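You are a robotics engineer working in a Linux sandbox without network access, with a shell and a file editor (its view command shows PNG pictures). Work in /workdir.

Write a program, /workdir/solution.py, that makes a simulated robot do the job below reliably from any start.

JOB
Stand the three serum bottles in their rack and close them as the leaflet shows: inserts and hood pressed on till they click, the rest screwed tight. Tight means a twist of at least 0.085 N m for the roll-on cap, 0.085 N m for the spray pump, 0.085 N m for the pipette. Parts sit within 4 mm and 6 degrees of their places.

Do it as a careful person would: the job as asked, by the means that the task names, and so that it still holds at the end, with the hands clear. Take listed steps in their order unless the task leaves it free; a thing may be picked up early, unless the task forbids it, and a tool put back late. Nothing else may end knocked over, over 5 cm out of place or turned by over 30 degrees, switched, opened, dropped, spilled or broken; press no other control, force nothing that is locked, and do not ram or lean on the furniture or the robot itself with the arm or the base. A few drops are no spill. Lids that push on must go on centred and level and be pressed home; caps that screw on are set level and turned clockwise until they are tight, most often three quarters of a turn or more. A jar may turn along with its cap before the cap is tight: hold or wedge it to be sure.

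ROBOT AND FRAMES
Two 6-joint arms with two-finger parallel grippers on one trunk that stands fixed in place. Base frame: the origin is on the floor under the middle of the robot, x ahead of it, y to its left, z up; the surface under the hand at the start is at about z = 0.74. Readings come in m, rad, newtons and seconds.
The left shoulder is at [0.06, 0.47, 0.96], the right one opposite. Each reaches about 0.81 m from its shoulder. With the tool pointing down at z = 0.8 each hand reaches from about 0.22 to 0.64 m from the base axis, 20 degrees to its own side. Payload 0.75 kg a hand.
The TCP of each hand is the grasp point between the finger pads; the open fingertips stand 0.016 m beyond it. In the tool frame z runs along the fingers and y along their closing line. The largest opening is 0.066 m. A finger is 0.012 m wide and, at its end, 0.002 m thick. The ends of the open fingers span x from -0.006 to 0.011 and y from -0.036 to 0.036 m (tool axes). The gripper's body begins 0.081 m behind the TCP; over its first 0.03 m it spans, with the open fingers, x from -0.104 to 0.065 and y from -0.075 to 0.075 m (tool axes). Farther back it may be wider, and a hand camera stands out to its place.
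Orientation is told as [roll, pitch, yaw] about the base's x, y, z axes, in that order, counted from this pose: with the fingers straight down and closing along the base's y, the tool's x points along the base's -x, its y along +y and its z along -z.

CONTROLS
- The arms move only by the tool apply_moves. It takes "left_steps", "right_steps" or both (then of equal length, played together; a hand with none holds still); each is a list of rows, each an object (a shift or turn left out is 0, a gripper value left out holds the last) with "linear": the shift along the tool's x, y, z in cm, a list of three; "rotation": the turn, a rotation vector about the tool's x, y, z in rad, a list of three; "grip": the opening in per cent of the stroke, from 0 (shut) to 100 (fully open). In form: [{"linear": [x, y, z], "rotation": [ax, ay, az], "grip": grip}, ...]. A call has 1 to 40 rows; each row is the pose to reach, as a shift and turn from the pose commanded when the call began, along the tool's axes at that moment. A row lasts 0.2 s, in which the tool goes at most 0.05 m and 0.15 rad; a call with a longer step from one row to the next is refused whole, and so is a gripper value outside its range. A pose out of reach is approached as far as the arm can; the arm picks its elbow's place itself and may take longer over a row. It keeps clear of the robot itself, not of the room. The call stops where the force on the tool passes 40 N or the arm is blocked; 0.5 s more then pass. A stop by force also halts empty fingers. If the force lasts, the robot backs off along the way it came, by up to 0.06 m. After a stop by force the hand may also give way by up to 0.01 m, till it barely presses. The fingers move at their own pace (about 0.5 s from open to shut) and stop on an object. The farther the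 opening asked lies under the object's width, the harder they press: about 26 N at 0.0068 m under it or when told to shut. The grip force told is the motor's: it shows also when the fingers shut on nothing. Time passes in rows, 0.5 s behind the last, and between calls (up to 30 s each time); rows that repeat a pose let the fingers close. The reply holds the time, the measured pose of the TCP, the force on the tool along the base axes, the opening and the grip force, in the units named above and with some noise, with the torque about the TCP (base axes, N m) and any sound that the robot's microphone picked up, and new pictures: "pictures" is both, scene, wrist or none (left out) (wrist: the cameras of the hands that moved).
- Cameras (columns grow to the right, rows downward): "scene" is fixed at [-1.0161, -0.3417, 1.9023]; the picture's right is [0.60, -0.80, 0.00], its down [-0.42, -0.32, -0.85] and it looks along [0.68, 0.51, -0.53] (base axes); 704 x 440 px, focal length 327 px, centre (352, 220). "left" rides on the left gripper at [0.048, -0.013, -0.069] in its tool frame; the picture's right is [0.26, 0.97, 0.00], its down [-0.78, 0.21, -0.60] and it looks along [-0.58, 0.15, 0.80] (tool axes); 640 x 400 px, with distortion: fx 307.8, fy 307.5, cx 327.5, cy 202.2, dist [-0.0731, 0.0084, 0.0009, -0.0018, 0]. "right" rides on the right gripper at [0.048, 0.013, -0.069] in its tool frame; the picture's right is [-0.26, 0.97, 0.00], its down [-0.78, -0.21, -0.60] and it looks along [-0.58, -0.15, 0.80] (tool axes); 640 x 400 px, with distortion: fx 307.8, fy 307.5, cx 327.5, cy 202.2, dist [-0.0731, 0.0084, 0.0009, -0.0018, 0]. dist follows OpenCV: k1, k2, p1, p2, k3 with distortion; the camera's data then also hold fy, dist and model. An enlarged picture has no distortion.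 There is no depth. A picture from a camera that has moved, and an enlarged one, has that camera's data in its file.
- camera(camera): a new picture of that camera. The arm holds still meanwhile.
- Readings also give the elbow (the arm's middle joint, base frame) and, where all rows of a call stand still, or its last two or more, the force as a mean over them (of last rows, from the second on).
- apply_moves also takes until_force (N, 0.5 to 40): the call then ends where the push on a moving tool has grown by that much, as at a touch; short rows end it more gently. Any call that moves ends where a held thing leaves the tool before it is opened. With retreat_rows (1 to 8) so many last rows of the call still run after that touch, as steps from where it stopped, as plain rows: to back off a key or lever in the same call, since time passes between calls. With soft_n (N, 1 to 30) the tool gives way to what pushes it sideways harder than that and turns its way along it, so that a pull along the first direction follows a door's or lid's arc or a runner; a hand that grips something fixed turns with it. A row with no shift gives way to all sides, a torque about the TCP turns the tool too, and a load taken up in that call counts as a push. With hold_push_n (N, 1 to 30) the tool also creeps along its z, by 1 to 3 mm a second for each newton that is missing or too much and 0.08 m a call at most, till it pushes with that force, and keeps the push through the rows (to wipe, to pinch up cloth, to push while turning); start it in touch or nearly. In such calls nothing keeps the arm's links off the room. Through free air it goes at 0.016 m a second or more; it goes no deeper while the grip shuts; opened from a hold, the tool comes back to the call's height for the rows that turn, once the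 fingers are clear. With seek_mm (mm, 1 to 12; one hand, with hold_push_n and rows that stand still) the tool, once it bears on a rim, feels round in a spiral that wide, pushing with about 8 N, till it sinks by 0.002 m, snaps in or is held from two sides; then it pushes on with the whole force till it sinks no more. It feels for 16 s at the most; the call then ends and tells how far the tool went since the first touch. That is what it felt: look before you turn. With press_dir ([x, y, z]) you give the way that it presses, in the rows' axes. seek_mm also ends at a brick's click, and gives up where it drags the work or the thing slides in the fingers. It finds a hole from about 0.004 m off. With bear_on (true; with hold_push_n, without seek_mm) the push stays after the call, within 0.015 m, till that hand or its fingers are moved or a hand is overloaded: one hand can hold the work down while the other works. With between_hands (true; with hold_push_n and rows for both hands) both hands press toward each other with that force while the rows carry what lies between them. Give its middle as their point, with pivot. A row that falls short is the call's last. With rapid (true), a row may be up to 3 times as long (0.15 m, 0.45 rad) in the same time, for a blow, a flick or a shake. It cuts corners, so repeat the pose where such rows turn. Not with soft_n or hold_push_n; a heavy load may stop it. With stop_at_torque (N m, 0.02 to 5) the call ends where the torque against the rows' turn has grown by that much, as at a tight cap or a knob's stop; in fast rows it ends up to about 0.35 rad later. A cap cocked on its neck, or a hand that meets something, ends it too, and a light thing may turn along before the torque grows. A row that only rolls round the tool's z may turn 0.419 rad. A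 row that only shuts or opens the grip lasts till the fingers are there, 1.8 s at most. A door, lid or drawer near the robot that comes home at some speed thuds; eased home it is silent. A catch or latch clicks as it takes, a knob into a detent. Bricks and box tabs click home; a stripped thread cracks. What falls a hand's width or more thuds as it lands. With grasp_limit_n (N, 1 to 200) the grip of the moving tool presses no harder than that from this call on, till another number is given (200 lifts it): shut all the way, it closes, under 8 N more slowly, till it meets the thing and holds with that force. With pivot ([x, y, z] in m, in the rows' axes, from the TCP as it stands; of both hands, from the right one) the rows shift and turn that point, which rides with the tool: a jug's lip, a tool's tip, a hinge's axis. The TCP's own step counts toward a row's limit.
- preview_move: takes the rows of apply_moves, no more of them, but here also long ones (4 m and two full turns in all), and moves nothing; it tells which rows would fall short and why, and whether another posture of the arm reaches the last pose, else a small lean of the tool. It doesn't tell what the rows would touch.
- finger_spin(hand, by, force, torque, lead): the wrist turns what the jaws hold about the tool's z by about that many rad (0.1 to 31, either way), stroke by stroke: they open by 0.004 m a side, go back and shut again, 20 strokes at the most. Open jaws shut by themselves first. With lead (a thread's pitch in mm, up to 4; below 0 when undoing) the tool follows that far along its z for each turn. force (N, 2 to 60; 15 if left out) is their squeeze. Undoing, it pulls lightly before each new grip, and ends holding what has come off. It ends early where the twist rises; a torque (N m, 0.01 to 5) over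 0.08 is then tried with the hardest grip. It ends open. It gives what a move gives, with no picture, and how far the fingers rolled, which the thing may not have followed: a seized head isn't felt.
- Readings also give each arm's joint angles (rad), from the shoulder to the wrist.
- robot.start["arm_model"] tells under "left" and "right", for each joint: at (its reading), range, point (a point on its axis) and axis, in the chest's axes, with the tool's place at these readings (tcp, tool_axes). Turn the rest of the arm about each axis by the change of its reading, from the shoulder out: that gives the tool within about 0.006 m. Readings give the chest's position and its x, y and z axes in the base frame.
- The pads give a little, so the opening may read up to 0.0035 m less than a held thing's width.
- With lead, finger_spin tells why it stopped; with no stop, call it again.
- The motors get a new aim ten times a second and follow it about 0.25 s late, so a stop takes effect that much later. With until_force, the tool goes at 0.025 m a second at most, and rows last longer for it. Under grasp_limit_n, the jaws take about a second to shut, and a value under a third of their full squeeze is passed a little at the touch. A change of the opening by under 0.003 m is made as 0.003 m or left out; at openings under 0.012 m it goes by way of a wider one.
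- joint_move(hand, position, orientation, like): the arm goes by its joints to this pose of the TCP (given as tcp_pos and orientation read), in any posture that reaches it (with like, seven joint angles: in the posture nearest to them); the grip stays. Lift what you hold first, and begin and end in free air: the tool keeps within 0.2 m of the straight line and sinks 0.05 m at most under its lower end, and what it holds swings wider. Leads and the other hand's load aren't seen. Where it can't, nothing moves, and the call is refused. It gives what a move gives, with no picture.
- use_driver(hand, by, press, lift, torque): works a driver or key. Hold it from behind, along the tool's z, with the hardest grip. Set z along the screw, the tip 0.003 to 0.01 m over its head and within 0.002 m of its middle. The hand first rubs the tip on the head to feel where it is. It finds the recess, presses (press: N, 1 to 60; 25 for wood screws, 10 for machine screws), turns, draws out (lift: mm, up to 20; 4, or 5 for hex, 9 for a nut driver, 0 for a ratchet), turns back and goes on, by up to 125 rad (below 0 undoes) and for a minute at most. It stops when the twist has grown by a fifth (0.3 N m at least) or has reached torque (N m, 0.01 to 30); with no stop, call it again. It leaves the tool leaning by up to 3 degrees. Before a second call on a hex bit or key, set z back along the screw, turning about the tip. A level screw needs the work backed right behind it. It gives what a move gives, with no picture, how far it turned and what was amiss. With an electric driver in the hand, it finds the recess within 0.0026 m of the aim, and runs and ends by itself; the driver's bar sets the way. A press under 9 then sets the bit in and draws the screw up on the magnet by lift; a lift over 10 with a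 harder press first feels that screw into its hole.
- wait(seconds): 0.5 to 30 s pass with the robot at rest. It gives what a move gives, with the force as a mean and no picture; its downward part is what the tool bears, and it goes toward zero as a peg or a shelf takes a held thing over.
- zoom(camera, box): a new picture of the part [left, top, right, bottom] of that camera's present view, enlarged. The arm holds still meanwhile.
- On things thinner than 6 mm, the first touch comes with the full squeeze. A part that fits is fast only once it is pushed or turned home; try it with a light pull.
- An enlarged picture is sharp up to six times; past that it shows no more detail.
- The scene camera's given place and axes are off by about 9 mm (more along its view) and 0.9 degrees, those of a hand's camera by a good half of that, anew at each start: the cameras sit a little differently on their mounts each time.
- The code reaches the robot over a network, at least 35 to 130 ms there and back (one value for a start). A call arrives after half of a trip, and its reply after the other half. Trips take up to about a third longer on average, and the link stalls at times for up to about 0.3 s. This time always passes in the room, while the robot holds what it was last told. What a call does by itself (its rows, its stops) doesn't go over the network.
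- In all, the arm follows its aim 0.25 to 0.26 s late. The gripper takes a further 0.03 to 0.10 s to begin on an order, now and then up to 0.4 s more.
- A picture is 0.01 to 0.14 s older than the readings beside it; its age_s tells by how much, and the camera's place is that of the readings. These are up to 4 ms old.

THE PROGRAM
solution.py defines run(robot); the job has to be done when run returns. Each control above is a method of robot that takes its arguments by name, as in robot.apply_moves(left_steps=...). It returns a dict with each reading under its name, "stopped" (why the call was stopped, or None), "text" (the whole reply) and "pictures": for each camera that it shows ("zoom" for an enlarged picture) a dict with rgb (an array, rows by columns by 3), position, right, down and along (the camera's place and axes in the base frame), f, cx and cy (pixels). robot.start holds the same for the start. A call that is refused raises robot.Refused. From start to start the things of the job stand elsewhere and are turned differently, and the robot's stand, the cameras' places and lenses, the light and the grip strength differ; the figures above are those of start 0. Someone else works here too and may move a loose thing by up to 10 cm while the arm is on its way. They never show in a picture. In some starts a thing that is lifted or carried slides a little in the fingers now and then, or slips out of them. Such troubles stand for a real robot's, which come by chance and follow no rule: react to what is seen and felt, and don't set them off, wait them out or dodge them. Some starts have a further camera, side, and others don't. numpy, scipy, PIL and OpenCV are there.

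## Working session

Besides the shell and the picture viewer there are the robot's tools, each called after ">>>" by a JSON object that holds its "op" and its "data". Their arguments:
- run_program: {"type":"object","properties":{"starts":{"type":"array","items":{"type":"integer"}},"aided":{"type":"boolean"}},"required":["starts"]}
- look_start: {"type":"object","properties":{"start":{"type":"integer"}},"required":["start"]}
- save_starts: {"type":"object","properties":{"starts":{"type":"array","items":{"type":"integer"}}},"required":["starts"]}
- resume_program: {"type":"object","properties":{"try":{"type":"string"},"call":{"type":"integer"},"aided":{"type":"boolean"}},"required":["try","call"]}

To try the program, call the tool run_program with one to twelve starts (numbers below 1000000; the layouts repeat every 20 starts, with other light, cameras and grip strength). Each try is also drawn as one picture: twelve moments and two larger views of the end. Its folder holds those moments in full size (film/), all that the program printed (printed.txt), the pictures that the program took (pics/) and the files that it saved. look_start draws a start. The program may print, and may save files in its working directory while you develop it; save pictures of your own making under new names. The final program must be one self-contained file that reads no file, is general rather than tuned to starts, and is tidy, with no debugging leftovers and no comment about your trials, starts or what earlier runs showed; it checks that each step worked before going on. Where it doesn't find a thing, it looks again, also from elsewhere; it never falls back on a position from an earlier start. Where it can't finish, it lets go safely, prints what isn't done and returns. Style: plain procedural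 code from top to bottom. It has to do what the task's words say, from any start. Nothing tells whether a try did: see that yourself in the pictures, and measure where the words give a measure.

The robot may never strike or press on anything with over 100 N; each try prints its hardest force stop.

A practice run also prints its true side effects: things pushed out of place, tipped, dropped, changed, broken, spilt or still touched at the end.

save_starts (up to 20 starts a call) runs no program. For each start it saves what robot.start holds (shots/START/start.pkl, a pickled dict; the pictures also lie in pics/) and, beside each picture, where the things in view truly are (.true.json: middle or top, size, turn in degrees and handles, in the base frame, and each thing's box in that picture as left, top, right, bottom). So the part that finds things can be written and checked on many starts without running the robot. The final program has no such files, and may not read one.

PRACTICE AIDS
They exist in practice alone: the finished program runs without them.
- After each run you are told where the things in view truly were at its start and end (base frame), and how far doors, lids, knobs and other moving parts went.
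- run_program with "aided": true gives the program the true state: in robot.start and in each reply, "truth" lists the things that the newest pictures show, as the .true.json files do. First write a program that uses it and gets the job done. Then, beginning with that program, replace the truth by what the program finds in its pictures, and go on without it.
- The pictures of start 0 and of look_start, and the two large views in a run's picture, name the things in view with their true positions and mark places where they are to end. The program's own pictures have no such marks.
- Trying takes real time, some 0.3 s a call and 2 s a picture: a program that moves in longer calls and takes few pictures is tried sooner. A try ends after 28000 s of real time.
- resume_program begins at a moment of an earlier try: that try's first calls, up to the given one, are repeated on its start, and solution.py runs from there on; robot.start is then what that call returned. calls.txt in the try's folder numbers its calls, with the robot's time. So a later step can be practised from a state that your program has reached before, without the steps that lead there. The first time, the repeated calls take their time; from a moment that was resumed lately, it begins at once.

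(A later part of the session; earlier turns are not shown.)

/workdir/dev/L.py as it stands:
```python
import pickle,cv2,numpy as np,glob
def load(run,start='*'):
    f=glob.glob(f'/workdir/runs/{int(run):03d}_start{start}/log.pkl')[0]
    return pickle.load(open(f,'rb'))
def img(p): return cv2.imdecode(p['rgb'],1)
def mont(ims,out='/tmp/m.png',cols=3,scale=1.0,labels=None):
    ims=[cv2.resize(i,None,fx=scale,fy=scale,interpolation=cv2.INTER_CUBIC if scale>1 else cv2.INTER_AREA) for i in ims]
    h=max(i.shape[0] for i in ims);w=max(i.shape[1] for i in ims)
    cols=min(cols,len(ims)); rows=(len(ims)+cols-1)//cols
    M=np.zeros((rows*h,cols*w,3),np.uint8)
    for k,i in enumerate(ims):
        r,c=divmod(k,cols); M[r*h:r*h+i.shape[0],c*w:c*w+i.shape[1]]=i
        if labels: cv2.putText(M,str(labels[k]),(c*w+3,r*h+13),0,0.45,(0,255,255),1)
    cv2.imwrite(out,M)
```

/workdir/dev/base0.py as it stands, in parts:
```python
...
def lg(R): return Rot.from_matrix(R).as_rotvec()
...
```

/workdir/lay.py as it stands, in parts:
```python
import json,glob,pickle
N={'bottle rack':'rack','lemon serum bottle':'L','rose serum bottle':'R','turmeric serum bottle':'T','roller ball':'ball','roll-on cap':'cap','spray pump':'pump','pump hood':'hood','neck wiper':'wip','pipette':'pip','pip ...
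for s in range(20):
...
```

```bash
mkdir -p /workdir/src; cd /workdir/src
cat > a_core.py <<'E'
"""Stands three serum bottles in their rack and closes them as the leaflet shows.

The arms are first calibrated on the rack. Every thing is then found and
measured by fitting its model to the hand cameras' pictures, and every step is
checked by eye or by feel before the next one begins.
"""
import time

import cv2
import numpy as np
from scipy import ndimage
from scipy.optimize import least_squares
from scipy.spatial.transform import Rotation

MM = 0.001
UP = np.array([0.0, 0.0, 1.0])
HANDS = ('right', 'left')
SIDE = {'right': 1, 'left': -1}
TOOL_DOWN = np.diag([-1.0, 1.0, -1.0])
UPPER_ARM = np.array([0.06, 0.0, 0.3])
FOREARM = 0.3
WRIST_TO_TCP = 0.1997
STROKE = 0.066
JOINT_LOW = np.array([-3.0, -1.75, 0.45, -2.9, -1.75, -2.95])
JOINT_HIGH = np.array([3.0, 1.17, 2.9, 2.9, 2.12, 2.95])

LINK = {}    # the robot, its latest readings and what it has heard
ARM = {}     # per hand: command, friction and calibration
WORLD = {}   # the table's height and the map of what stands on it
THINGS = {}  # name -> pose (4 x 4) of the things that lie or stand somewhere


class Trouble(Exception):
    """A step has not gone as it should."""


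# ---------------------------------------------------------------- geometry

def unit(v):
    return v / np.maximum(np.linalg.norm(v, axis=-1, keepdims=True), 1e-12)


def rot(vector):
    return cv2.Rodrigues(np.asarray(vector, float))[0]


def rotvec(matrix):
    return Rotation.from_matrix(matrix).as_rotvec()


def rot_y(a):
    c, s = np.cos(a), np.sin(a)
    return np.array([[c, 0, s], [0, 1, 0], [-s, 0, c]])


def rot_z(a):
    c, s = np.cos(a), np.sin(a)
    return np.array([[c, -s, 0], [s, c, 0], [0, 0, 1]])


def frame(turn=np.eye(3), place=(0, 0, 0)):
    pose = np.eye(4)
    pose[:3, :3], pose[:3, 3] = turn, place
    return pose


def inverse(pose):
    return frame(pose[:3, :3].T, -pose[:3, :3].T @ pose[:3, 3])


def carry(pose, points):
    return np.asarray(points) @ pose[:3, :3].T + pose[:3, 3]


def shifted(pose, shift):
    return frame(pose[:3, :3], pose[:3, 3] + shift)


def nudged(pose, step):
    """The pose after a shift and a turn about its own origin, both in the outer axes."""
    return frame(rot(step[3:]) @ pose[:3, :3], pose[:3, 3] + step[:3])


def gap(goal, pose):
    """The step that takes pose to goal."""
    return np.r_[goal[:3, 3] - pose[:3, 3], rotvec(goal[:3, :3] @ pose[:3, :3].T)]


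def angle(a, b):
    return np.arctan2(np.linalg.norm(np.cross(a, b)), np.dot(a, b))


def heading(vector):
    return np.arctan2(vector[1], vector[0])


def turn_onto(a, b):
    """The least turn that takes direction a to direction b."""
    return rot(unit(np.cross(a, b)) * angle(a, b))


# -------------------------------------------------------------- kinematics

def chain(hand, q):
    """The elbow, the wrist and the tool's pose at these joint angles."""
    waist = rot_z(q[0])
    fore = waist @ rot_y(q[1] + q[2])
    turn = fore @ rot_z(q[3]) @ rot_y(q[4]) @ rot_z(q[5])
    elbow = ARM[hand]['shoulder'] + waist @ rot_y(q[1]) @ UPPER_ARM
    wrist = elbow + fore[:, 2] * FOREARM
    return elbow, wrist, frame(turn, wrist + turn[:, 2] * WRIST_TO_TCP)


def forward(hand, q):
    return chain(hand, q)[2]


def jacobian(hand, q):
    elbow, wrist, tool = chain(hand, q)
    side = rot_z(q[0])[:, 1]
    fore = rot_z(q[0]) @ rot_y(q[1] + q[2]) @ rot_z(q[3])
    axes = np.array([UP, side, side, fore[:, 2], fore[:, 1], tool[:3, 2]])
    points = np.array([ARM[hand]['shoulder']] * 2 + [elbow] + [wrist] * 3)
    return np.vstack([np.cross(axes, tool[:3, 3] - points).T, axes.T])


def postures(hand, pose):
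    """Both wrist postures that give this tool pose, whatever the joints' ranges."""
    w = pose[:3, 3] - pose[:3, 2] * WRIST_TO_TCP - ARM[hand]['shoulder']
    upper, offset = np.linalg.norm(UPPER_ARM), np.arctan2(UPPER_ARM[0], UPPER_ARM[2])
    cosine = (w @ w - upper ** 2 - FOREARM ** 2) / (2 * upper * FOREARM)
    if abs(cosine) > 1:
        return []
    bend = np.arccos(cosine)
    lean = (np.arctan2(np.hypot(w[0], w[1]), w[2]) - offset
            - np.arctan2(FOREARM * np.sin(bend), upper + FOREARM * np.cos(bend)))
    m = (rot_z(heading(w)) @ rot_y(lean + bend + offset)).T @ pose[:3, :3]
    return [np.array([heading(w), lean, bend + offset, np.arctan2(s * m[1, 2], s * m[0, 2]),
                      s * np.arccos(np.clip(m[2, 2], -1, 1)), np.arctan2(s * m[2, 1], -s * m[2, 0])])
            for s in (1, -1)]


def in_range(q):
    return bool(np.all(q > JOINT_LOW) and np.all(q < JOINT_HIGH))


def solve(hand, pose, like):
    """The joint readings, nearest to like, at which the tool truly has this pose."""
    options = [q - ARM[hand]['offset'] for q in postures(hand, pose)]
    return min(options, key=lambda q: np.abs(q - like).sum()) if options else None


def true_tool(hand, q=None):
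    return forward(hand, (ARM[hand]['q'] if q is None else q) + ARM[hand]['offset'])


def true_camera(hand, q=None):
    return true_tool(hand, q) @ ARM[hand]['mount']


def drawn_mount(hand):
    """The hand camera's pose in the tool frame, as the robot's data sheet gives it."""
    s = SIDE[hand]
    u, _, v = np.linalg.svd([[-0.256 * s, -0.7758, -0.5767], [0.9667, -0.2054 * s, -0.1527 * s],
                             [0.0, -0.5966, 0.8025]])
    return frame(u @ v, (0.048, 0.0128 * s, -0.0695))


# ---------------------------------------------------------------- the robot

def take_readings(reply):
    LINK['reply'], LINK['read_at'] = reply, time.process_time()
    for hand in HANDS:
        arm, s = ARM[hand], SIDE[hand]
        q = np.array(reply[hand + '_joint angles'])[[0, 1, 3, 4, 5, 6]] * [s, 1, 1, s, 1, s]
        turn = Rotation.from_euler('xyz', reply[hand + '_orientation']).as_matrix() @ TOOL_DOWN
        weights = np.array([1, 1, 1, 0.2, 0.2, 0.2]) / 0.0001
        jac = jacobian(hand, q) * weights[:, None]
        miss = gap(frame(turn, reply[hand + '_tcp_pos']), forward(hand, q)) * weights
        arm['q'] = q + np.linalg.solve(jac.T @ jac + np.eye(6) / 0.001 ** 2, jac.T @ miss)
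        arm['width'] = reply[hand + '_grip_width']
        arm['force'] = np.array(reply.get(hand + '_mean force', reply[hand + '_ft_force']))


def call(name, **arguments):
    reply = getattr(LINK['robot'], name)(**arguments)
    if 'right_tcp_pos' in reply:
        take_readings(reply)
    LINK['heard'] += [line for line in reply['text'].splitlines() if line.startswith('sound')]
    return reply


def connect(robot):
    for store in (LINK, ARM, WORLD, THINGS):
        store.clear()
    LINK.update(robot=robot, heard=[])
    WORLD['table'] = 0.74
    for hand in HANDS:
        shoulder = np.add(robot.start['chest position'], robot.start['arm_model'][hand]['point'][1])
        ARM[hand] = dict(shoulder=shoulder, offset=np.zeros(6), mount=drawn_mount(hand), command=None,
                         sag=np.array([0, -12, -8, 0, 0, 0]) * 0.001,
                         drag=np.array([3, 13, 7, 2.5, 2.5, 3]) * 0.001,
                         doubt=np.tile(np.diag([0.006, 0.002]) ** 2, (6, 1, 1)),
                         lens=robot.start['pictures'][hand], held=None)
    take_readings(robot.start)


def anchor(hand):
    """Makes the arm's command known again, by ordering the pose that it stands in."""
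    arm, s = ARM[hand], SIDE[hand]
    q = arm['q'] + arm['sag']
    pose = forward(hand, q)
    like = np.insert(q * [s, 1, 1, s, 1, s], 2, 0)
    call('joint_move', hand=hand, position=pose[:3, 3].tolist(), like=like.tolist(),
         orientation=Rotation.from_matrix(pose[:3, :3] @ TOOL_DOWN).as_euler('xyz').tolist())
    arm['command'] = q


def play(hand, commands, opening=None, **options):
    """Sends joint commands as rows, and returns the last reply."""
    arm = ARM[hand]
    for first in range(0, len(commands), 40):
        batch = commands[first:first + 40]
        back = inverse(forward(hand, arm['command']))
        steps = [back @ forward(hand, q) for q in batch]
        rows = [{'linear': (s[:3, 3] * 100).tolist(), 'rotation': rotvec(s[:3, :3]).tolist()} for s in steps]
        if opening is not None:
            rows[0]['grip'] = float(np.clip(opening / STROKE * 100, 0, 100))
        reply = call('apply_moves', **{hand + '_steps': rows}, **options)
        arm['command'] = batch[-1]
        if reply['stopped']:
            break
    return reply


def learn_friction(hand, goal, way, moved):
    """Updates how far each joint sags and trails, from where it has come to rest."""
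    arm = ARM[hand]
    for j in range(6):
        doubt = arm['doubt'][j]
        doubt[0, 0] += (0.02 * np.abs(moved[1:5]).max()) ** 2 + 0.0007 ** 2
        if abs(way[j]) > 0.9:
            h = np.array([1, way[j]])
            gain = doubt @ h / (h @ doubt @ h + 0.003 ** 2)
            miss = np.clip(goal[j] - arm['q'][j], -0.02, 0.02)
            arm['sag'][j] += gain[0] * miss
            arm['drag'][j] = np.clip(arm['drag'][j] + gain[1] * miss, 0.001, 0.025)
            arm['doubt'][j] = doubt - np.outer(gain, h @ doubt)


def follow(hand, path, free=True, **options):
    """Moves along joint readings, leading each joint by its sag and its friction."""
    arm = ARM[hand]
    begin, way, commands = arm['q'], np.zeros(6), []
    for before, q in zip([begin] + list(path), path):
        way = np.clip(way + (q - before) / 0.0015, -1, 1)
        commands.append(q + arm['sag'] + arm['drag'] * way)
    commands += [commands[-1], path[-1] + arm['sag']]
    reply = play(hand, commands, **options)
    if free and not reply['stopped']:
        learn_friction(hand, path[-1], way, path[-1] - begin)
    return reply


def joint_path(hand, start, goal, pace=1.0):
    """A straight way in the joints that begins and ends gently."""
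    count = 1
    while True:
        shares = (1 - np.cos(np.linspace(0, np.pi, count + 1))) / 2
        path = [start + (goal - start) * u for u in shares]
        poses = [forward(hand, q) for q in path]
        steps = np.array([gap(b, a) for a, b in zip(poses, poses[1:])])
        excess = max(np.linalg.norm(steps[:, :3], axis=1).max() / 0.03,
                     np.linalg.norm(steps[:, 3:], axis=1).max() / 0.11) / pace
        if excess <= 1:
            return path[1:]
        count = max(count + 1, int(count * excess))


def line_path(hand, start, goal, step=0.008):
    """A straight way of the tool from these joint readings to a true pose, or None."""
    pose = true_tool(hand, start)
    whole = gap(goal, pose)
    count = int(max(np.linalg.norm(whole[:3]) / step, np.linalg.norm(whole[3:]) / 0.06)) + 1
    path = [start]
    for k in range(1, count + 1):
        q = solve(hand, nudged(pose, whole * k / count), path[-1])
        if q is None or np.abs(q - path[-1]).max() > 0.3:
            return None
        path.append(q)
    return path[1:]


def set_fingers(hand, opening, **options):
    return play(hand, [ARM[hand]['command']] * 3, opening, **options)
E
cat > b_vision.py <<'E'


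# ------------------------------------------------------------------ shapes

def loft(rings, bore=(), creases=(), count=48):
    """A solid given by rings (height, half width[, corner radius]) in mm, from the bottom up.

    bore lists further circles (height, radius, facing) that show from above or below;
    creases lists the rings whose whole edge shows.
    """
    rings = np.array([(r[0], r[1], r[-1]) for r in rings], float) * MM
    around = (np.arange(count) + 0.5) * 2 * np.pi / count
    spokes = np.c_[np.cos(around), np.sin(around)]
    mesh = np.array([np.c_[spokes * corner + np.sign(spokes) * (half - corner), np.full(count, z)]
                     for z, half, corner in rings])
    after = np.roll(mesh, -1, axis=1)
    normals = unit(np.cross(after[1:] - mesh[:-1], mesh[1:] - after[:-1]))
    return dict(rings=rings, mesh=mesh, normals=normals, creases=creases, height=rings[-1, 0],
                bore=np.array(bore, float).reshape(-1, 3) * [MM, MM, 1])


def depth_in(shape, points):
    """How far these points, given in the shape's frame, lie inside it."""
    z, half, corner = shape['rings'].T
    z = z + np.arange(len(z)) * 1e-9
    half, corner = np.interp(points[..., 2], z, half), np.interp(points[..., 2], z, corner)
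    a, b = np.abs(points[..., 0]) - half + corner, np.abs(points[..., 1]) - half + corner
    sideways = corner - np.hypot(np.maximum(a, 0), np.maximum(b, 0)) - np.minimum(np.maximum(a, b), 0)
    return np.minimum(sideways, np.minimum(points[..., 2] - z[0], z[-1] - points[..., 2]))


def hidden_by(shape, eye, points, margin=-0.15 * MM):
    """Which points the shape hides from the eye; all in the shape's frame."""
    along = np.r_[0.4, 0.8, 1.4, 2.2, np.arange(3, 30, 1.5), np.arange(30, 110, 3)] * MM
    rays = points[:, None] + unit(eye - points)[:, None] * along[:, None]
    return (depth_in(shape, rays) > -margin).any(axis=1)


def shape_edges(shape, eye):
    """Points on the edges that show from the eye: place, direction, and whether on the outline.

    On the outline, the direction runs so that the thing lies to its left in the picture.
    """
    mesh = shape['mesh']
    after = np.roll(mesh, -1, axis=1)
    facing = np.sum(shape['normals'] * (eye - mesh[:-1]), axis=2) > 0
    before = np.roll(facing, 1, axis=1)
    upright = facing != before
    starts, ends = [mesh[:-1][upright]], [mesh[1:][upright]]
    signs, rims = [np.where(facing[upright], -1, 1)], [np.ones(upright.sum(), bool)]
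    below = np.vstack([np.full(mesh.shape[1], eye[2] < 0), facing])
    above = np.vstack([facing, np.full(mesh.shape[1], eye[2] > shape['height'])])
    crease = np.isin(np.arange(len(mesh)), shape['creases'])[:, None] & above & below
    level = (above != below) | crease
    starts.append(mesh[level])
    ends.append(after[level])
    signs.append(np.where(above[level], 1, -1))
    rims.append(~crease[level])
    around = np.linspace(0, 2 * np.pi, 33)
    for z, radius, way in shape['bore']:
        if way * unit(eye - z * UP)[2] > 0.25:
            circle = np.c_[radius * np.cos(around), radius * np.sin(around), np.full(33, z)]
            starts.append(circle[:-1])
            ends.append(circle[1:])
            signs.append(np.ones(32))
            rims.append(np.zeros(32, bool))
    starts, ends, signs, rims = (np.concatenate(v) for v in (starts, ends, signs, rims))
    lengths = np.linalg.norm(ends - starts, axis=1)
    counts = np.floor(np.cumsum(lengths) / (1.1 * MM)).astype(int)
    counts = np.diff(counts, prepend=0)
    index = np.repeat(np.arange(len(starts)), counts)
    share = (np.arange(len(index)) - np.repeat(np.cumsum(counts) - counts, counts) + 0.5) / counts[index]
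    points = starts[index] + (ends - starts)[index] * share[:, None]
    runs = unit(ends - starts)[index] * signs[index, None]
    seen = ~hidden_by(shape, eye, points)
    points, runs, rims = points[seen], runs[seen], rims[index][seen]
    beside = points + unit(np.cross(runs, eye - points)) * 0.6 * MM
    outline = rims & ~hidden_by(shape, eye, beside + unit(beside - eye) * 0.03, 0)
    return points, runs, outline


def rectangle(x, y, length, width, spacing):
    corners = np.array([[-1, -1], [1, -1], [1, 1], [-1, 1], [-1, -1]]) * [length / 2, width / 2] + [x, y]
    rows = []
    for a, b in zip(corners, corners[1:]):
        for u in np.linspace(0.12, 0.88, max(2, int(np.linalg.norm(b - a) / spacing))):
            rows.append([*(a + (b - a) * u), RACK_HEIGHT, *unit(b - a), 0])
    return np.array(rows)


RACK_LENGTH, RACK_WIDTH, RACK_HEIGHT = 0.19, 0.076, 0.034
POCKET_WIDTH, POCKET_FLOOR, STRIPE_Y = 0.0332, 0.008, -0.029
POCKET_X = {'lemon': -0.06, 'rose': 0.0, 'turmeric': 0.06}
RACK_EDGES = np.vstack([rectangle(0, 0, RACK_LENGTH, RACK_WIDTH, 0.004)]
                       + [rectangle(x, 0, POCKET_WIDTH, POCKET_WIDTH, 0.003) for x in POCKET_X.values()]
                       + [rectangle(x, STRIPE_Y, 0.046, 0.008, 0.004) for x in POCKET_X.values()])

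BOTTLE = loft([(0, 15, 2), (1, 16, 2.5), (53, 16, 2.5), (55, 14.5, 3), (58, 9), (72, 9)],
              bore=[(72, 6.5, 1)], creases=(5,))
SHAPES = {
    'lemon': BOTTLE, 'rose': BOTTLE, 'turmeric': BOTTLE,
    'roller': loft([(0, 5.5), (1, 6.2), (9, 6.2), (9, 8.6), (16, 8.6), (20, 6), (23, 2)]),
    'wiper': loft([(0, 5.5), (1, 6.2), (9, 6.2), (9, 8.8), (13, 8.8)], bore=[(13, 6, 1)], creases=(4,)),
    'cap': loft([(0, 12.6), (33, 12.6), (34, 11.8)], bore=[(0, 10.2, -1)]),
    'pump': loft([(0, 1.8), (45, 1.8), (45, 12.6), (64, 12.6), (64, 9.3), (71, 9.3), (71, 7.5), (86, 7.5)]),
    'hood': loft([(0, 11.5), (26, 11.5)], creases=(1,)),
    'pipette': loft([(0, 1.5), (6, 3), (45, 3), (45, 12.6), (64, 12.6), (64, 6), (70, 6), (82, 7.6), (90, 6), (94, 2)]),
}


# ---------------------------------------------------------------- pictures

def develop(hand, raw):
    """A picture without distortion, with what is needed to measure in it."""
    lens = np.array([[raw['f'], 0, raw['cx']], [0, raw.get('fy', raw['f']), raw['cy']], [0, 0, 1.0]])
    rgb = np.ascontiguousarray(raw['rgb'])
    if raw.get('dist') is not None:
        rgb = cv2.undistort(rgb, lens, np.array(raw['dist'], float))
    return dict(hand=hand, rgb=rgb, lens=lens, q=ARM[hand]['q'].copy(), width=ARM[hand]['width'])


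def smooth(picture):
    if 'smooth' not in picture:
        picture['smooth'] = cv2.GaussianBlur(picture['rgb'].astype(np.float32), (0, 0), 0.8)
    return picture['smooth']


def project(picture, points):
    """Pixels of points that are given in the camera's frame."""
    lens = picture['lens']
    return points[..., :2] / np.maximum(points[..., 2:], 1e-3) * lens[[0, 1], [0, 1]] + lens[:2, 2]


def sample(image, pixels, outside=0):
    """The image's values at an array (a, b, 2) of pixels."""
    pixels = pixels.astype(np.float32)
    return cv2.remap(image, pixels[..., 0], pixels[..., 1], cv2.INTER_LINEAR,
                     borderMode=cv2.BORDER_CONSTANT, borderValue=(outside,) * 4)


def edge_normals(picture, points, runs):
    pixels = project(picture, points)
    along = unit(project(picture, points + runs * 1e-4) - pixels)
    return pixels, np.c_[-along[:, 1], along[:, 0]]


def nearest_edges(picture, pixels, normals, reach):
    """How far along each normal the nearest clear edge lies, and how strong it is."""
    steps = np.arange(-np.ceil(reach) - 1.5, np.ceil(reach) + 1.6, 0.5)
    along = np.c_[-normals[:, 1], normals[:, 0]]
    profiles = sum(sample(smooth(picture), (pixels + k * along)[:, None] + steps[:, None] * normals[:, None])
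                   for k in (-1.5, 0, 1.5)) / 3
    slope = np.linalg.norm(profiles[:, 4:] - profiles[:, :-4], axis=2) / 2
    change = np.log(profiles[:, 4:] + 12) - np.log(profiles[:, :-4] + 12)
    light = change.mean(axis=2)
    strength = np.hypot(light, 2 * np.linalg.norm(change - light[..., None], axis=2))[:, 1:-1] / 2
    steps = steps[3:-3]
    peaks = (slope[:, 1:-1] >= slope[:, 2:]) & (slope[:, 1:-1] >= slope[:, :-2])
    merit = peaks * np.minimum(strength, 0.25) * np.exp(-(steps / reach) ** 2)
    best, rows = merit.argmax(axis=1), np.arange(len(pixels))
    a, b, c = slope[rows, best], slope[rows, best + 1], slope[rows, best + 2]
    between = np.clip(0.25 * (a - c) / np.minimum(a - 2 * b + c, -1e-6), -0.5, 0.5)
    return steps[best] + between, (peaks * strength)[rows, best]


def pixel_rates(picture, points, normals):
    """How fast each edge moves along its normal as its point moves in the camera's frame."""
    across = normals * picture['lens'][[0, 1], [0, 1]] / points[:, 2:]
    return np.c_[across, -np.sum(across * points[:, :2], axis=1) / points[:, 2]]
E
cat > ../build.py <<'E'
import sys,glob
parts=[open(f).read() for f in sorted(glob.glob('/workdir/src/[a-y]_*.py'))]
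src=''.join(parts)
for f in sys.argv[1:]: src+='\n\n'+open('/workdir/dev/'+f).read()
open('/workdir/solution.py','w').write(src)
E
cat > ../dev/S.py <<'E'
import glob,pickle
for _f in sorted(glob.glob('/workdir/src/[a-y]_*.py')): exec(compile(open(_f).read(),_f,'exec'))
from L import load,img,mont
np.set_printoptions(precision=2,suppress=True,linewidth=200)
def offline(L):
    class R: pass
    r=R(); r.start=dict(L[0][3]); r.start.setdefault('pictures',{'left':None,'right':None}); connect(r)
def pic_of(L,i,h=None):
    j=i
    while 'right_tcp_pos' not in L[j][3]: j-=1
    take_readings(L[j][3]); ps=L[i][3]['pictures']
    h=h or L[i][2].get('camera') or list(ps)[0]
    p=dict(ps.get('zoom') or ps[h]); p['rgb']=img(p)[:,:,::-1]
    return develop(h,p)
def dots(o,px,col=(0,0,255),r=5):
    for p in px:
        if abs(p).max()<5000: cv2.circle(o,tuple((p*8).round().astype(int).tolist()),r,col,-1,cv2.LINE_AA,3)
E
cd ../dev; cat > b1.py <<'E'
from S import *
# finger edge lines, jointly with the mounts
D=pickle.load(open('cal.pkl','rb'))
M={(6,'right'):([-0.36,-0.31,-0.25],[3.63,-0.91,-2.44]),(6,'left'):([-0.34,-0.05,-0.04],[-1.91,-2.05,-5.72]),(15,'right'):([0.68,0.24,0.18],[-0.69,2.65,-1.01]),(15,'left'):([0.07,0.04,-0.02],[5.71,-1.49,-2.34]),(12,'right'):([0.16,0.1,0.03],[-1.53,-4.34,1.8]),(12,'left'):([-0.16,-0.16,-0.08],[-3.81,-0.61,1.79])}
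pics={}
for st in (6,15,12):
    L=load(6,st); offline(L)
    for h in HANDS: pics[st,h]=[pic_of(L,i) for i,e in enumerate(L) if e[1]=='finger '+h and e[3][h+'_grip_width']>0.024]
keys=list(M)
def lines(g,w):
    P=[];T=[];K=[]
    for s in (-1,1):
        for k,(a,b,n) in enumerate((([g[0],g[1],14],[g[2],g[3],-25],20),([0.5,g[4],g[5]],[7.5,g[4],g[10]],6),([g[6],g[7],14],[g[8],g[9],-12],16))):
            a,b=np.array(a)*MM,np.array(b)*MM
            for u in np.linspace(0,1,n): p=a+(b-a)*u; P.append([p[0],s*(w/2+p[1]),p[2]]); T.append(unit(b-a)*[1,s,1]); K.append(k)
    return np.array(P),np.array(T),np.array(K)
def mount(key,x):
    m=drawn_mount(key[1]); return frame(m[:3,:3]@rot(np.radians(M[key][0])+x[3:]),m[:3,3]+np.array(M[key][1])*MM+x[:3])
x=np.r_[-2,0,-12,1,0,16,9,3,15,10,16,np.zeros(36)]
for reach in (25,20,15,10,6,4,3,2):
    obs=[]
    for i,key in enumerate(keys):
        for P in pics[key]:
            X,T,K=lines(x,P['width']); C=inverse(mount(key,x[11+6*i:17+6*i])); px,n=edge_normals(P,carry(C,X),T@C[:3,:3].T)
            dark=P.setdefault('d',dict(P,smooth=np.minimum(smooth(P),70)))
            d,s=nearest_edges(dark if reach>5 else P,px,n,reach); ok=(s>0.08)&(px>5).all(1)&(px<[634,394]).all(1)
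            obs.append((i,key,P,px+n*d[:,None],n,ok))
    def res(x):
        o=[]
        for i,key,P,tg,n,ok in obs:
            X,T,K=lines(x,P['width']); o.append((((project(P,carry(inverse(mount(key,x[11+6*i:17+6*i])),X))-tg)*n).sum(1))[ok])
        return np.r_[np.concatenate(o)*0.3,(x[11:].reshape(6,6)/[.0004,.0004,.001,.002,.002,.002]).ravel()]
    r=least_squares(res,x,x_scale=np.r_[np.ones(11),np.full(36,.001)],loss='cauchy',f_scale=0.1*reach,max_nfev=8); x=r.x
    print(reach,x[:11],np.median(abs(r.fun[:-36]))/0.3)
print(x[11:].reshape(6,6)*1000)
ims=[]
for key in (keys[0],keys[3]):
  for P in pics[key][:4:3]:
    i=keys.index(key); o=P['rgb'][:,:,::-1].copy(); dots(o,project(P,carry(inverse(mount(key,x[11+6*i:17+6*i])),lines(x,P['width'])[0])),r=8); ims.append(o)
mont(ims,cols=2)
E
python3 b1.py
```

```text
25 [ -2.89   0.55 -16.82   4.46   0.38  18.     8.71   3.23  13.72  14.12  17.89] 0.4739239417518702
20 [ -3.35   0.8  -17.83   5.09   0.48  18.21   8.45   3.7   13.23  15.94  18.17] 0.5031199709889724
15 [ -3.1    0.7  -17.92   5.1    0.38  17.71   8.23   4.11  13.52  15.32  17.64] 0.4184899653796609
10 [ -2.76   0.54 -17.66   4.93   0.19  16.73   8.33   3.69  13.74  14.63  16.68] 0.29956069518720074
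6 [ -2.53   0.43 -17.     4.6    0.14  16.5    8.58   3.05  13.78  14.47  16.41] 0.24235756487928858
4 [ -2.42   0.17 -16.57   4.14  -0.03  16.69   8.82   3.06  14.06  14.4   16.65] 0.12204574675321397
3 [ -2.48   0.18 -16.65   4.16  -0.04  16.86   8.85   3.13  14.08  14.48  16.81] 0.11429420845739507
2 [ -2.67   0.23 -16.75   4.18  -0.03  17.23   8.88   3.34  14.13  14.65  17.17] 0.10407840092170634
[[-0.07  0.03  0.73  0.03 -0.77  4.04]
 [ 0.02 -0.02 -0.05  0.05  0.05  0.06]
 [ 0.13 -0.57 -0.02  0.05  4.36 -9.92]
 [ 0.41  0.01 -1.51  0.02 -1.34  5.42]
 [-0.32 -0.37  1.35 -0.07  0.12 -7.43]
 [-0.49  0.07  1.96 -0.15  0.2   0.86]]
```

View /tmp/m.png

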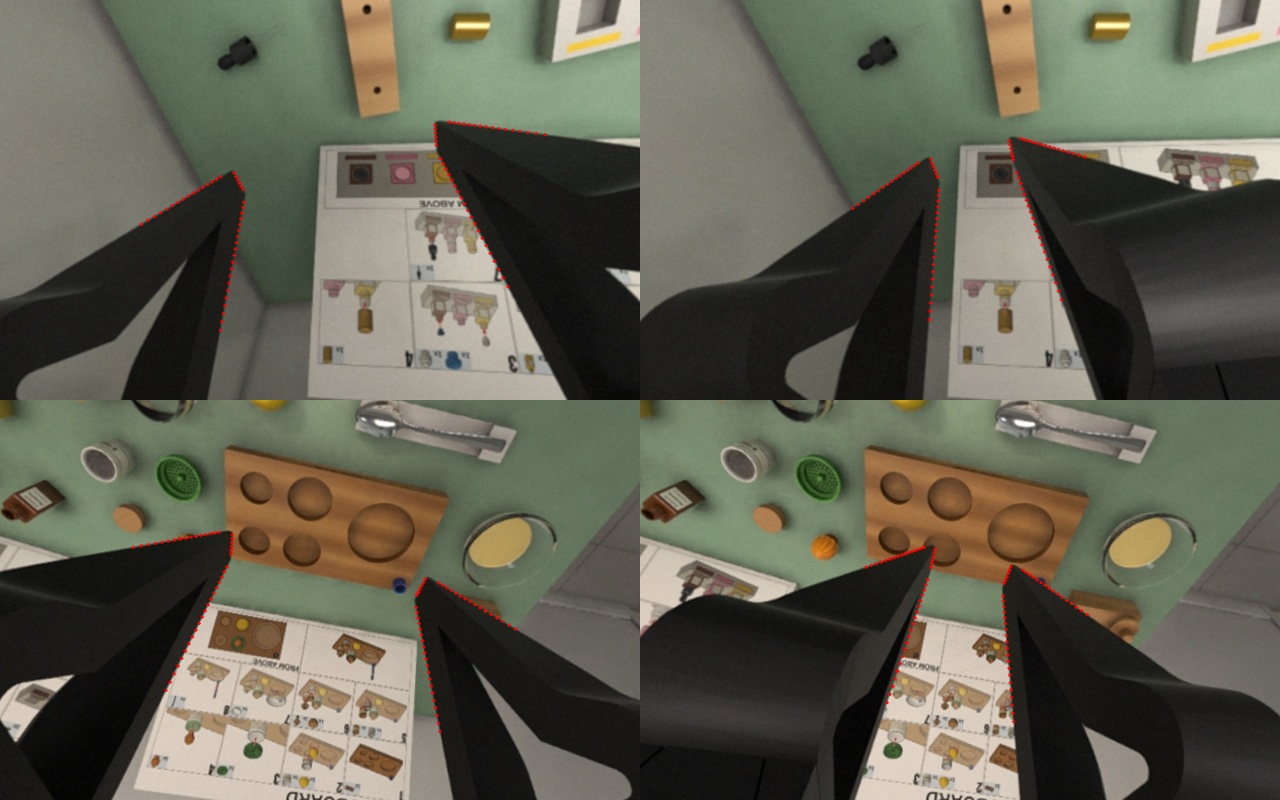

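```bash
cd /workdir/dev; sed -i 's/(x\[11:\].reshape(6,6)\/\[.0004,.0004,.001,.002,.002,.002\]).ravel()\]/(x[11:].reshape(6,6)\/[.0004,.0004,.002,.003,.01,.01]).ravel()+(np.arange(36)==2)*100*(x[5]-16)]/' b1.py; python3 b1.py | tail -7
cat > b2.py <<'E'
from S import *; import json
rows={}
for st in range(20):
    s=pickle.load(open(f'../shots/{st}/start.pkl','rb'))
    for h in HANDS:
        im=cv2.GaussianBlur(s['pictures'][h]['rgb'].astype(np.float32),(0,0),1)+6; lg=np.log(im); u=lg[...,0]-lg[...,1]; v=lg[...,2]-lg[...,1]
        m=(u+v<-0.25)&(u<-0.06)&(v<-0.03)&(im[...,1]>50); u0,v0,l0=np.median(u[m]),np.median(v[m]),np.median(lg[...,1][m])
        m2=(np.hypot(u-u0,v-v0)<0.15)&(im[...,1]>40)
        if h=='right' or st<3: print(st,h,'%.2f %.2f G%d'%(u0,v0,np.exp(l0)),'frac %.2f'%m.mean(),np.percentile((u-u0)[m2],[1,99]),np.percentile((v-v0)[m2],[1,99]),np.percentile(lg[...,1][m2]-l0,[1,99]))
        for t in json.load(open(f'../shots/{st}/pics/000_{h}.true.json'))['things']:
            if 'box' not in t: continue
            a,b,c,d=t['box']
            if a<0 or b<0 or c>640 or d>400: continue
            F=np.stack([u-u0,v-v0,lg[...,1]-l0],-1)[b:d,a:c].reshape(-1,3); k=(np.hypot(F[:,0],F[:,1])>0.17)&((im[b:d,a:c].max(2).ravel()>55)|(t['name']=='pipette'))
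            if k.mean()>0.15: rows.setdefault(t['name'],[]).append(np.percentile(F[k],[20,50,80],axis=0))
for n,r in rows.items():
    r=np.array(r); print(f'{n:22s}{len(r):3d} med',np.median(r[:,1],0),'lo',np.percentile(r[:,0],20,axis=0),'hi',np.percentile(r[:,2],80,axis=0))
E
python3 b2.py
```

```text
2 [ -2.14   0.09 -16.28   4.06  -0.04  16.     8.71   2.82  13.94  14.15  15.94] 0.10030922479388066
[[-0.06  0.23 -0.43  0.08 -2.88  3.98]
 [ 0.05 -0.05 -1.23  0.24  0.46  0.22]
 [ 0.2  -0.58 -1.23  0.06  4.5  -9.94]
 [ 0.49  0.03 -2.71  0.02 -1.57  5.47]
 [-0.23 -0.43  0.16 -0.18  0.76 -7.39]
 [-0.44  0.01  0.77 -0.23  0.95  1.09]]
0 right -0.13 -0.26 G134 frac 0.41 [-0.03  0.11] [-0.04  0.06] [-0.53  0.27]
0 left -0.17 -0.21 G140 frac 0.41 [-0.03  0.12] [-0.06  0.06] [-0.84  0.11]
1 right -0.14 -0.26 G126 frac 0.39 [-0.03  0.12] [-0.03  0.08] [-1.11  0.27]
1 left -0.15 -0.22 G140 frac 0.45 [-0.02  0.13] [-0.04  0.07] [-1.21  0.16]
2 right -0.17 -0.24 G143 frac 0.40 [-0.02  0.12] [-0.01  0.08] [-1.23  0.25]
2 left -0.11 -0.23 G147 frac 0.33 [-0.03  0.12] [-0.06  0.07] [-0.87  0.38]
3 right -0.22 -0.19 G101 frac 0.34 [-0.02  0.11] [-0.02  0.08] [-0.65  0.33]
4 right -0.14 -0.18 G105 frac 0.40 [-0.02  0.09] [-0.02  0.06] [-0.6   0.35]
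5 right -0.15 -0.21 G105 frac 0.42 [-0.02  0.1 ] [-0.03  0.06] [-0.5   0.32]
6 right -0.15 -0.20 G127 frac 0.27 [-0.02  0.11] [-0.03  0.1 ] [-1.12  0.34]
7 right -0.19 -0.12 G126 frac 0.39 [-0.02  0.11] [-0.03  0.07] [-0.61  0.29]
8 right -0.16 -0.22 G95 frac 0.37 [-0.02  0.11] [-0.03  0.08] [-0.68  0.38]
9 right -0.20 -0.21 G108 frac 0.40 [-0.02  0.11] [-0.02  0.09] [-0.97  0.38]
10 right -0.17 -0.25 G116 frac 0.29 [-0.02  0.11] [-0.02  0.1 ] [-1.03  0.29]
11 right -0.18 -0.18 G106 frac 0.31 [-0.02  0.1 ] [-0.01  0.1 ] [-0.92  0.32]
12 right -0.08 -0.29 G122 frac 0.32 [-0.02  0.11] [-0.02  0.08] [-0.74  0.23]
13 right -0.19 -0.18 G120 frac 0.43 [-0.02  0.1 ] [-0.02  0.07] [-1.03  0.27]
14 right -0.17 -0.20 G106 frac 0.41 [-0.02  0.11] [-0.03  0.07] [-0.55  0.3 ]
15 right -0.13 -0.23 G96 frac 0.35 [-0.02  0.1 ] [-0.03  0.06] [-0.59  0.37]
16 right -0.17 -0.21 G138 frac 0.40 [-0.02  0.11] [-0.02  0.08] [-1.21  0.33]
17 right -0.18 -0.21 G122 frac 0.28 [-0.02  0.11] [-0.02  0.1 ] [-0.94  0.32]
18 right -0.14 -0.20 G103 frac 0.34 [-0.02  0.13] [-0.02  0.08] [-0.91  0.28]
19 right -0.17 -0.23 G110 frac 0.37 [-0.03  0.11] [-0.03  0.09] [-0.97  0.42]
bottle rack            20 med [0.19 0.14 0.26] lo [ 0.18  0.1  -0.46] hi [0.23 0.15 0.41]
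rose serum bottle      17 med [ 0.5   0.24 -0.3 ] lo [ 0.22  0.1  -0.58] hi [ 0.7   0.36 -0.08]
turmeric serum bottle  18 med [ 0.4  -0.13 -0.66] lo [ 0.18 -0.36 -0.99] hi [ 0.66  0.06 -0.04]
roller ball            15 med [0.17 0.14 0.24] lo [0.15 0.12 0.  ] hi [0.18 0.16 0.41]
roll-on cap            22 med [ 0.32 -0.66 -0.25] lo [ 0.18 -0.79 -0.55] hi [ 0.4  -0.33  0.23]
pump hood              15 med [ 0.42  0.23 -0.03] lo [ 0.29  0.15 -0.44] hi [0.46 0.28 0.2 ]
neck wiper             13 med [-0.32  0.41 -0.23] lo [-0.46  0.25 -0.62] hi [-0.16  0.49  0.05]
pipette block          14 med [ 0.41 -0.19 -0.07] lo [ 0.34 -0.23 -0.38] hi [ 0.45 -0.15  0.09]
lemon serum bottle     13 med [ 0.29 -0.65 -0.05] lo [ 0.16 -1.22 -0.39] hi [ 0.37 -0.21  0.17]
spray pump             10 med [0.16 0.14 0.18] lo [ 0.14  0.12 -0.21] hi [0.18 0.18 0.46]
honey pot              19 med [ 0.5  -0.64 -0.55] lo [ 0.21 -1.8  -1.08] hi [ 0.65 -0.13 -0.15]
flour pot              17 med [ 0.18  0.12 -0.39] lo [ 0.16  0.1  -0.56] hi [0.19 0.13 0.14]
strainer               16 med [-0.29 -0.48 -0.4 ] lo [-0.36 -0.61 -0.72] hi [-0.18 -0.28 -0.13]
cork stopper           17 med [ 0.41 -0.21 -0.07] lo [ 0.31 -0.23 -0.62] hi [ 0.44 -0.16  0.  ]
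pipette                 8 med [ 0.16  0.18 -1.09] lo [ 0.13  0.15 -1.32] hi [ 0.18  0.2  -0.84]
juice beaker           10 med [ 0.17 -0.15 -0.36] lo [ 0.13 -0.28 -0.68] hi [ 0.33 -0.07 -0.05]
reamer cone             3 med [ 0.6  -0.84 -0.3 ] lo [ 0.36 -1.08 -0.72] hi [ 0.65 -0.3  -0.09]
cut lemon               3 med [ 0.31 -1.09  0.03] lo [ 0.24 -1.3  -0.26] hi [ 0.33 -0.63  0.24]
paste bowl              1 med [ 0.28 -0.28  0.18] lo [ 0.27 -0.29  0.14] hi [ 0.29 -0.24  0.21]
round brush             1 med [ 0.28 -0.07 -0.26] lo [-0.05 -0.12 -0.52] hi [ 0.37  0.58 -0.1 ]
tool block              1 med [ 0.41 -0.19 -0.35] lo [ 0.34 -0.23 -0.46] hi [ 0.44 -0.13 -0.19]
```

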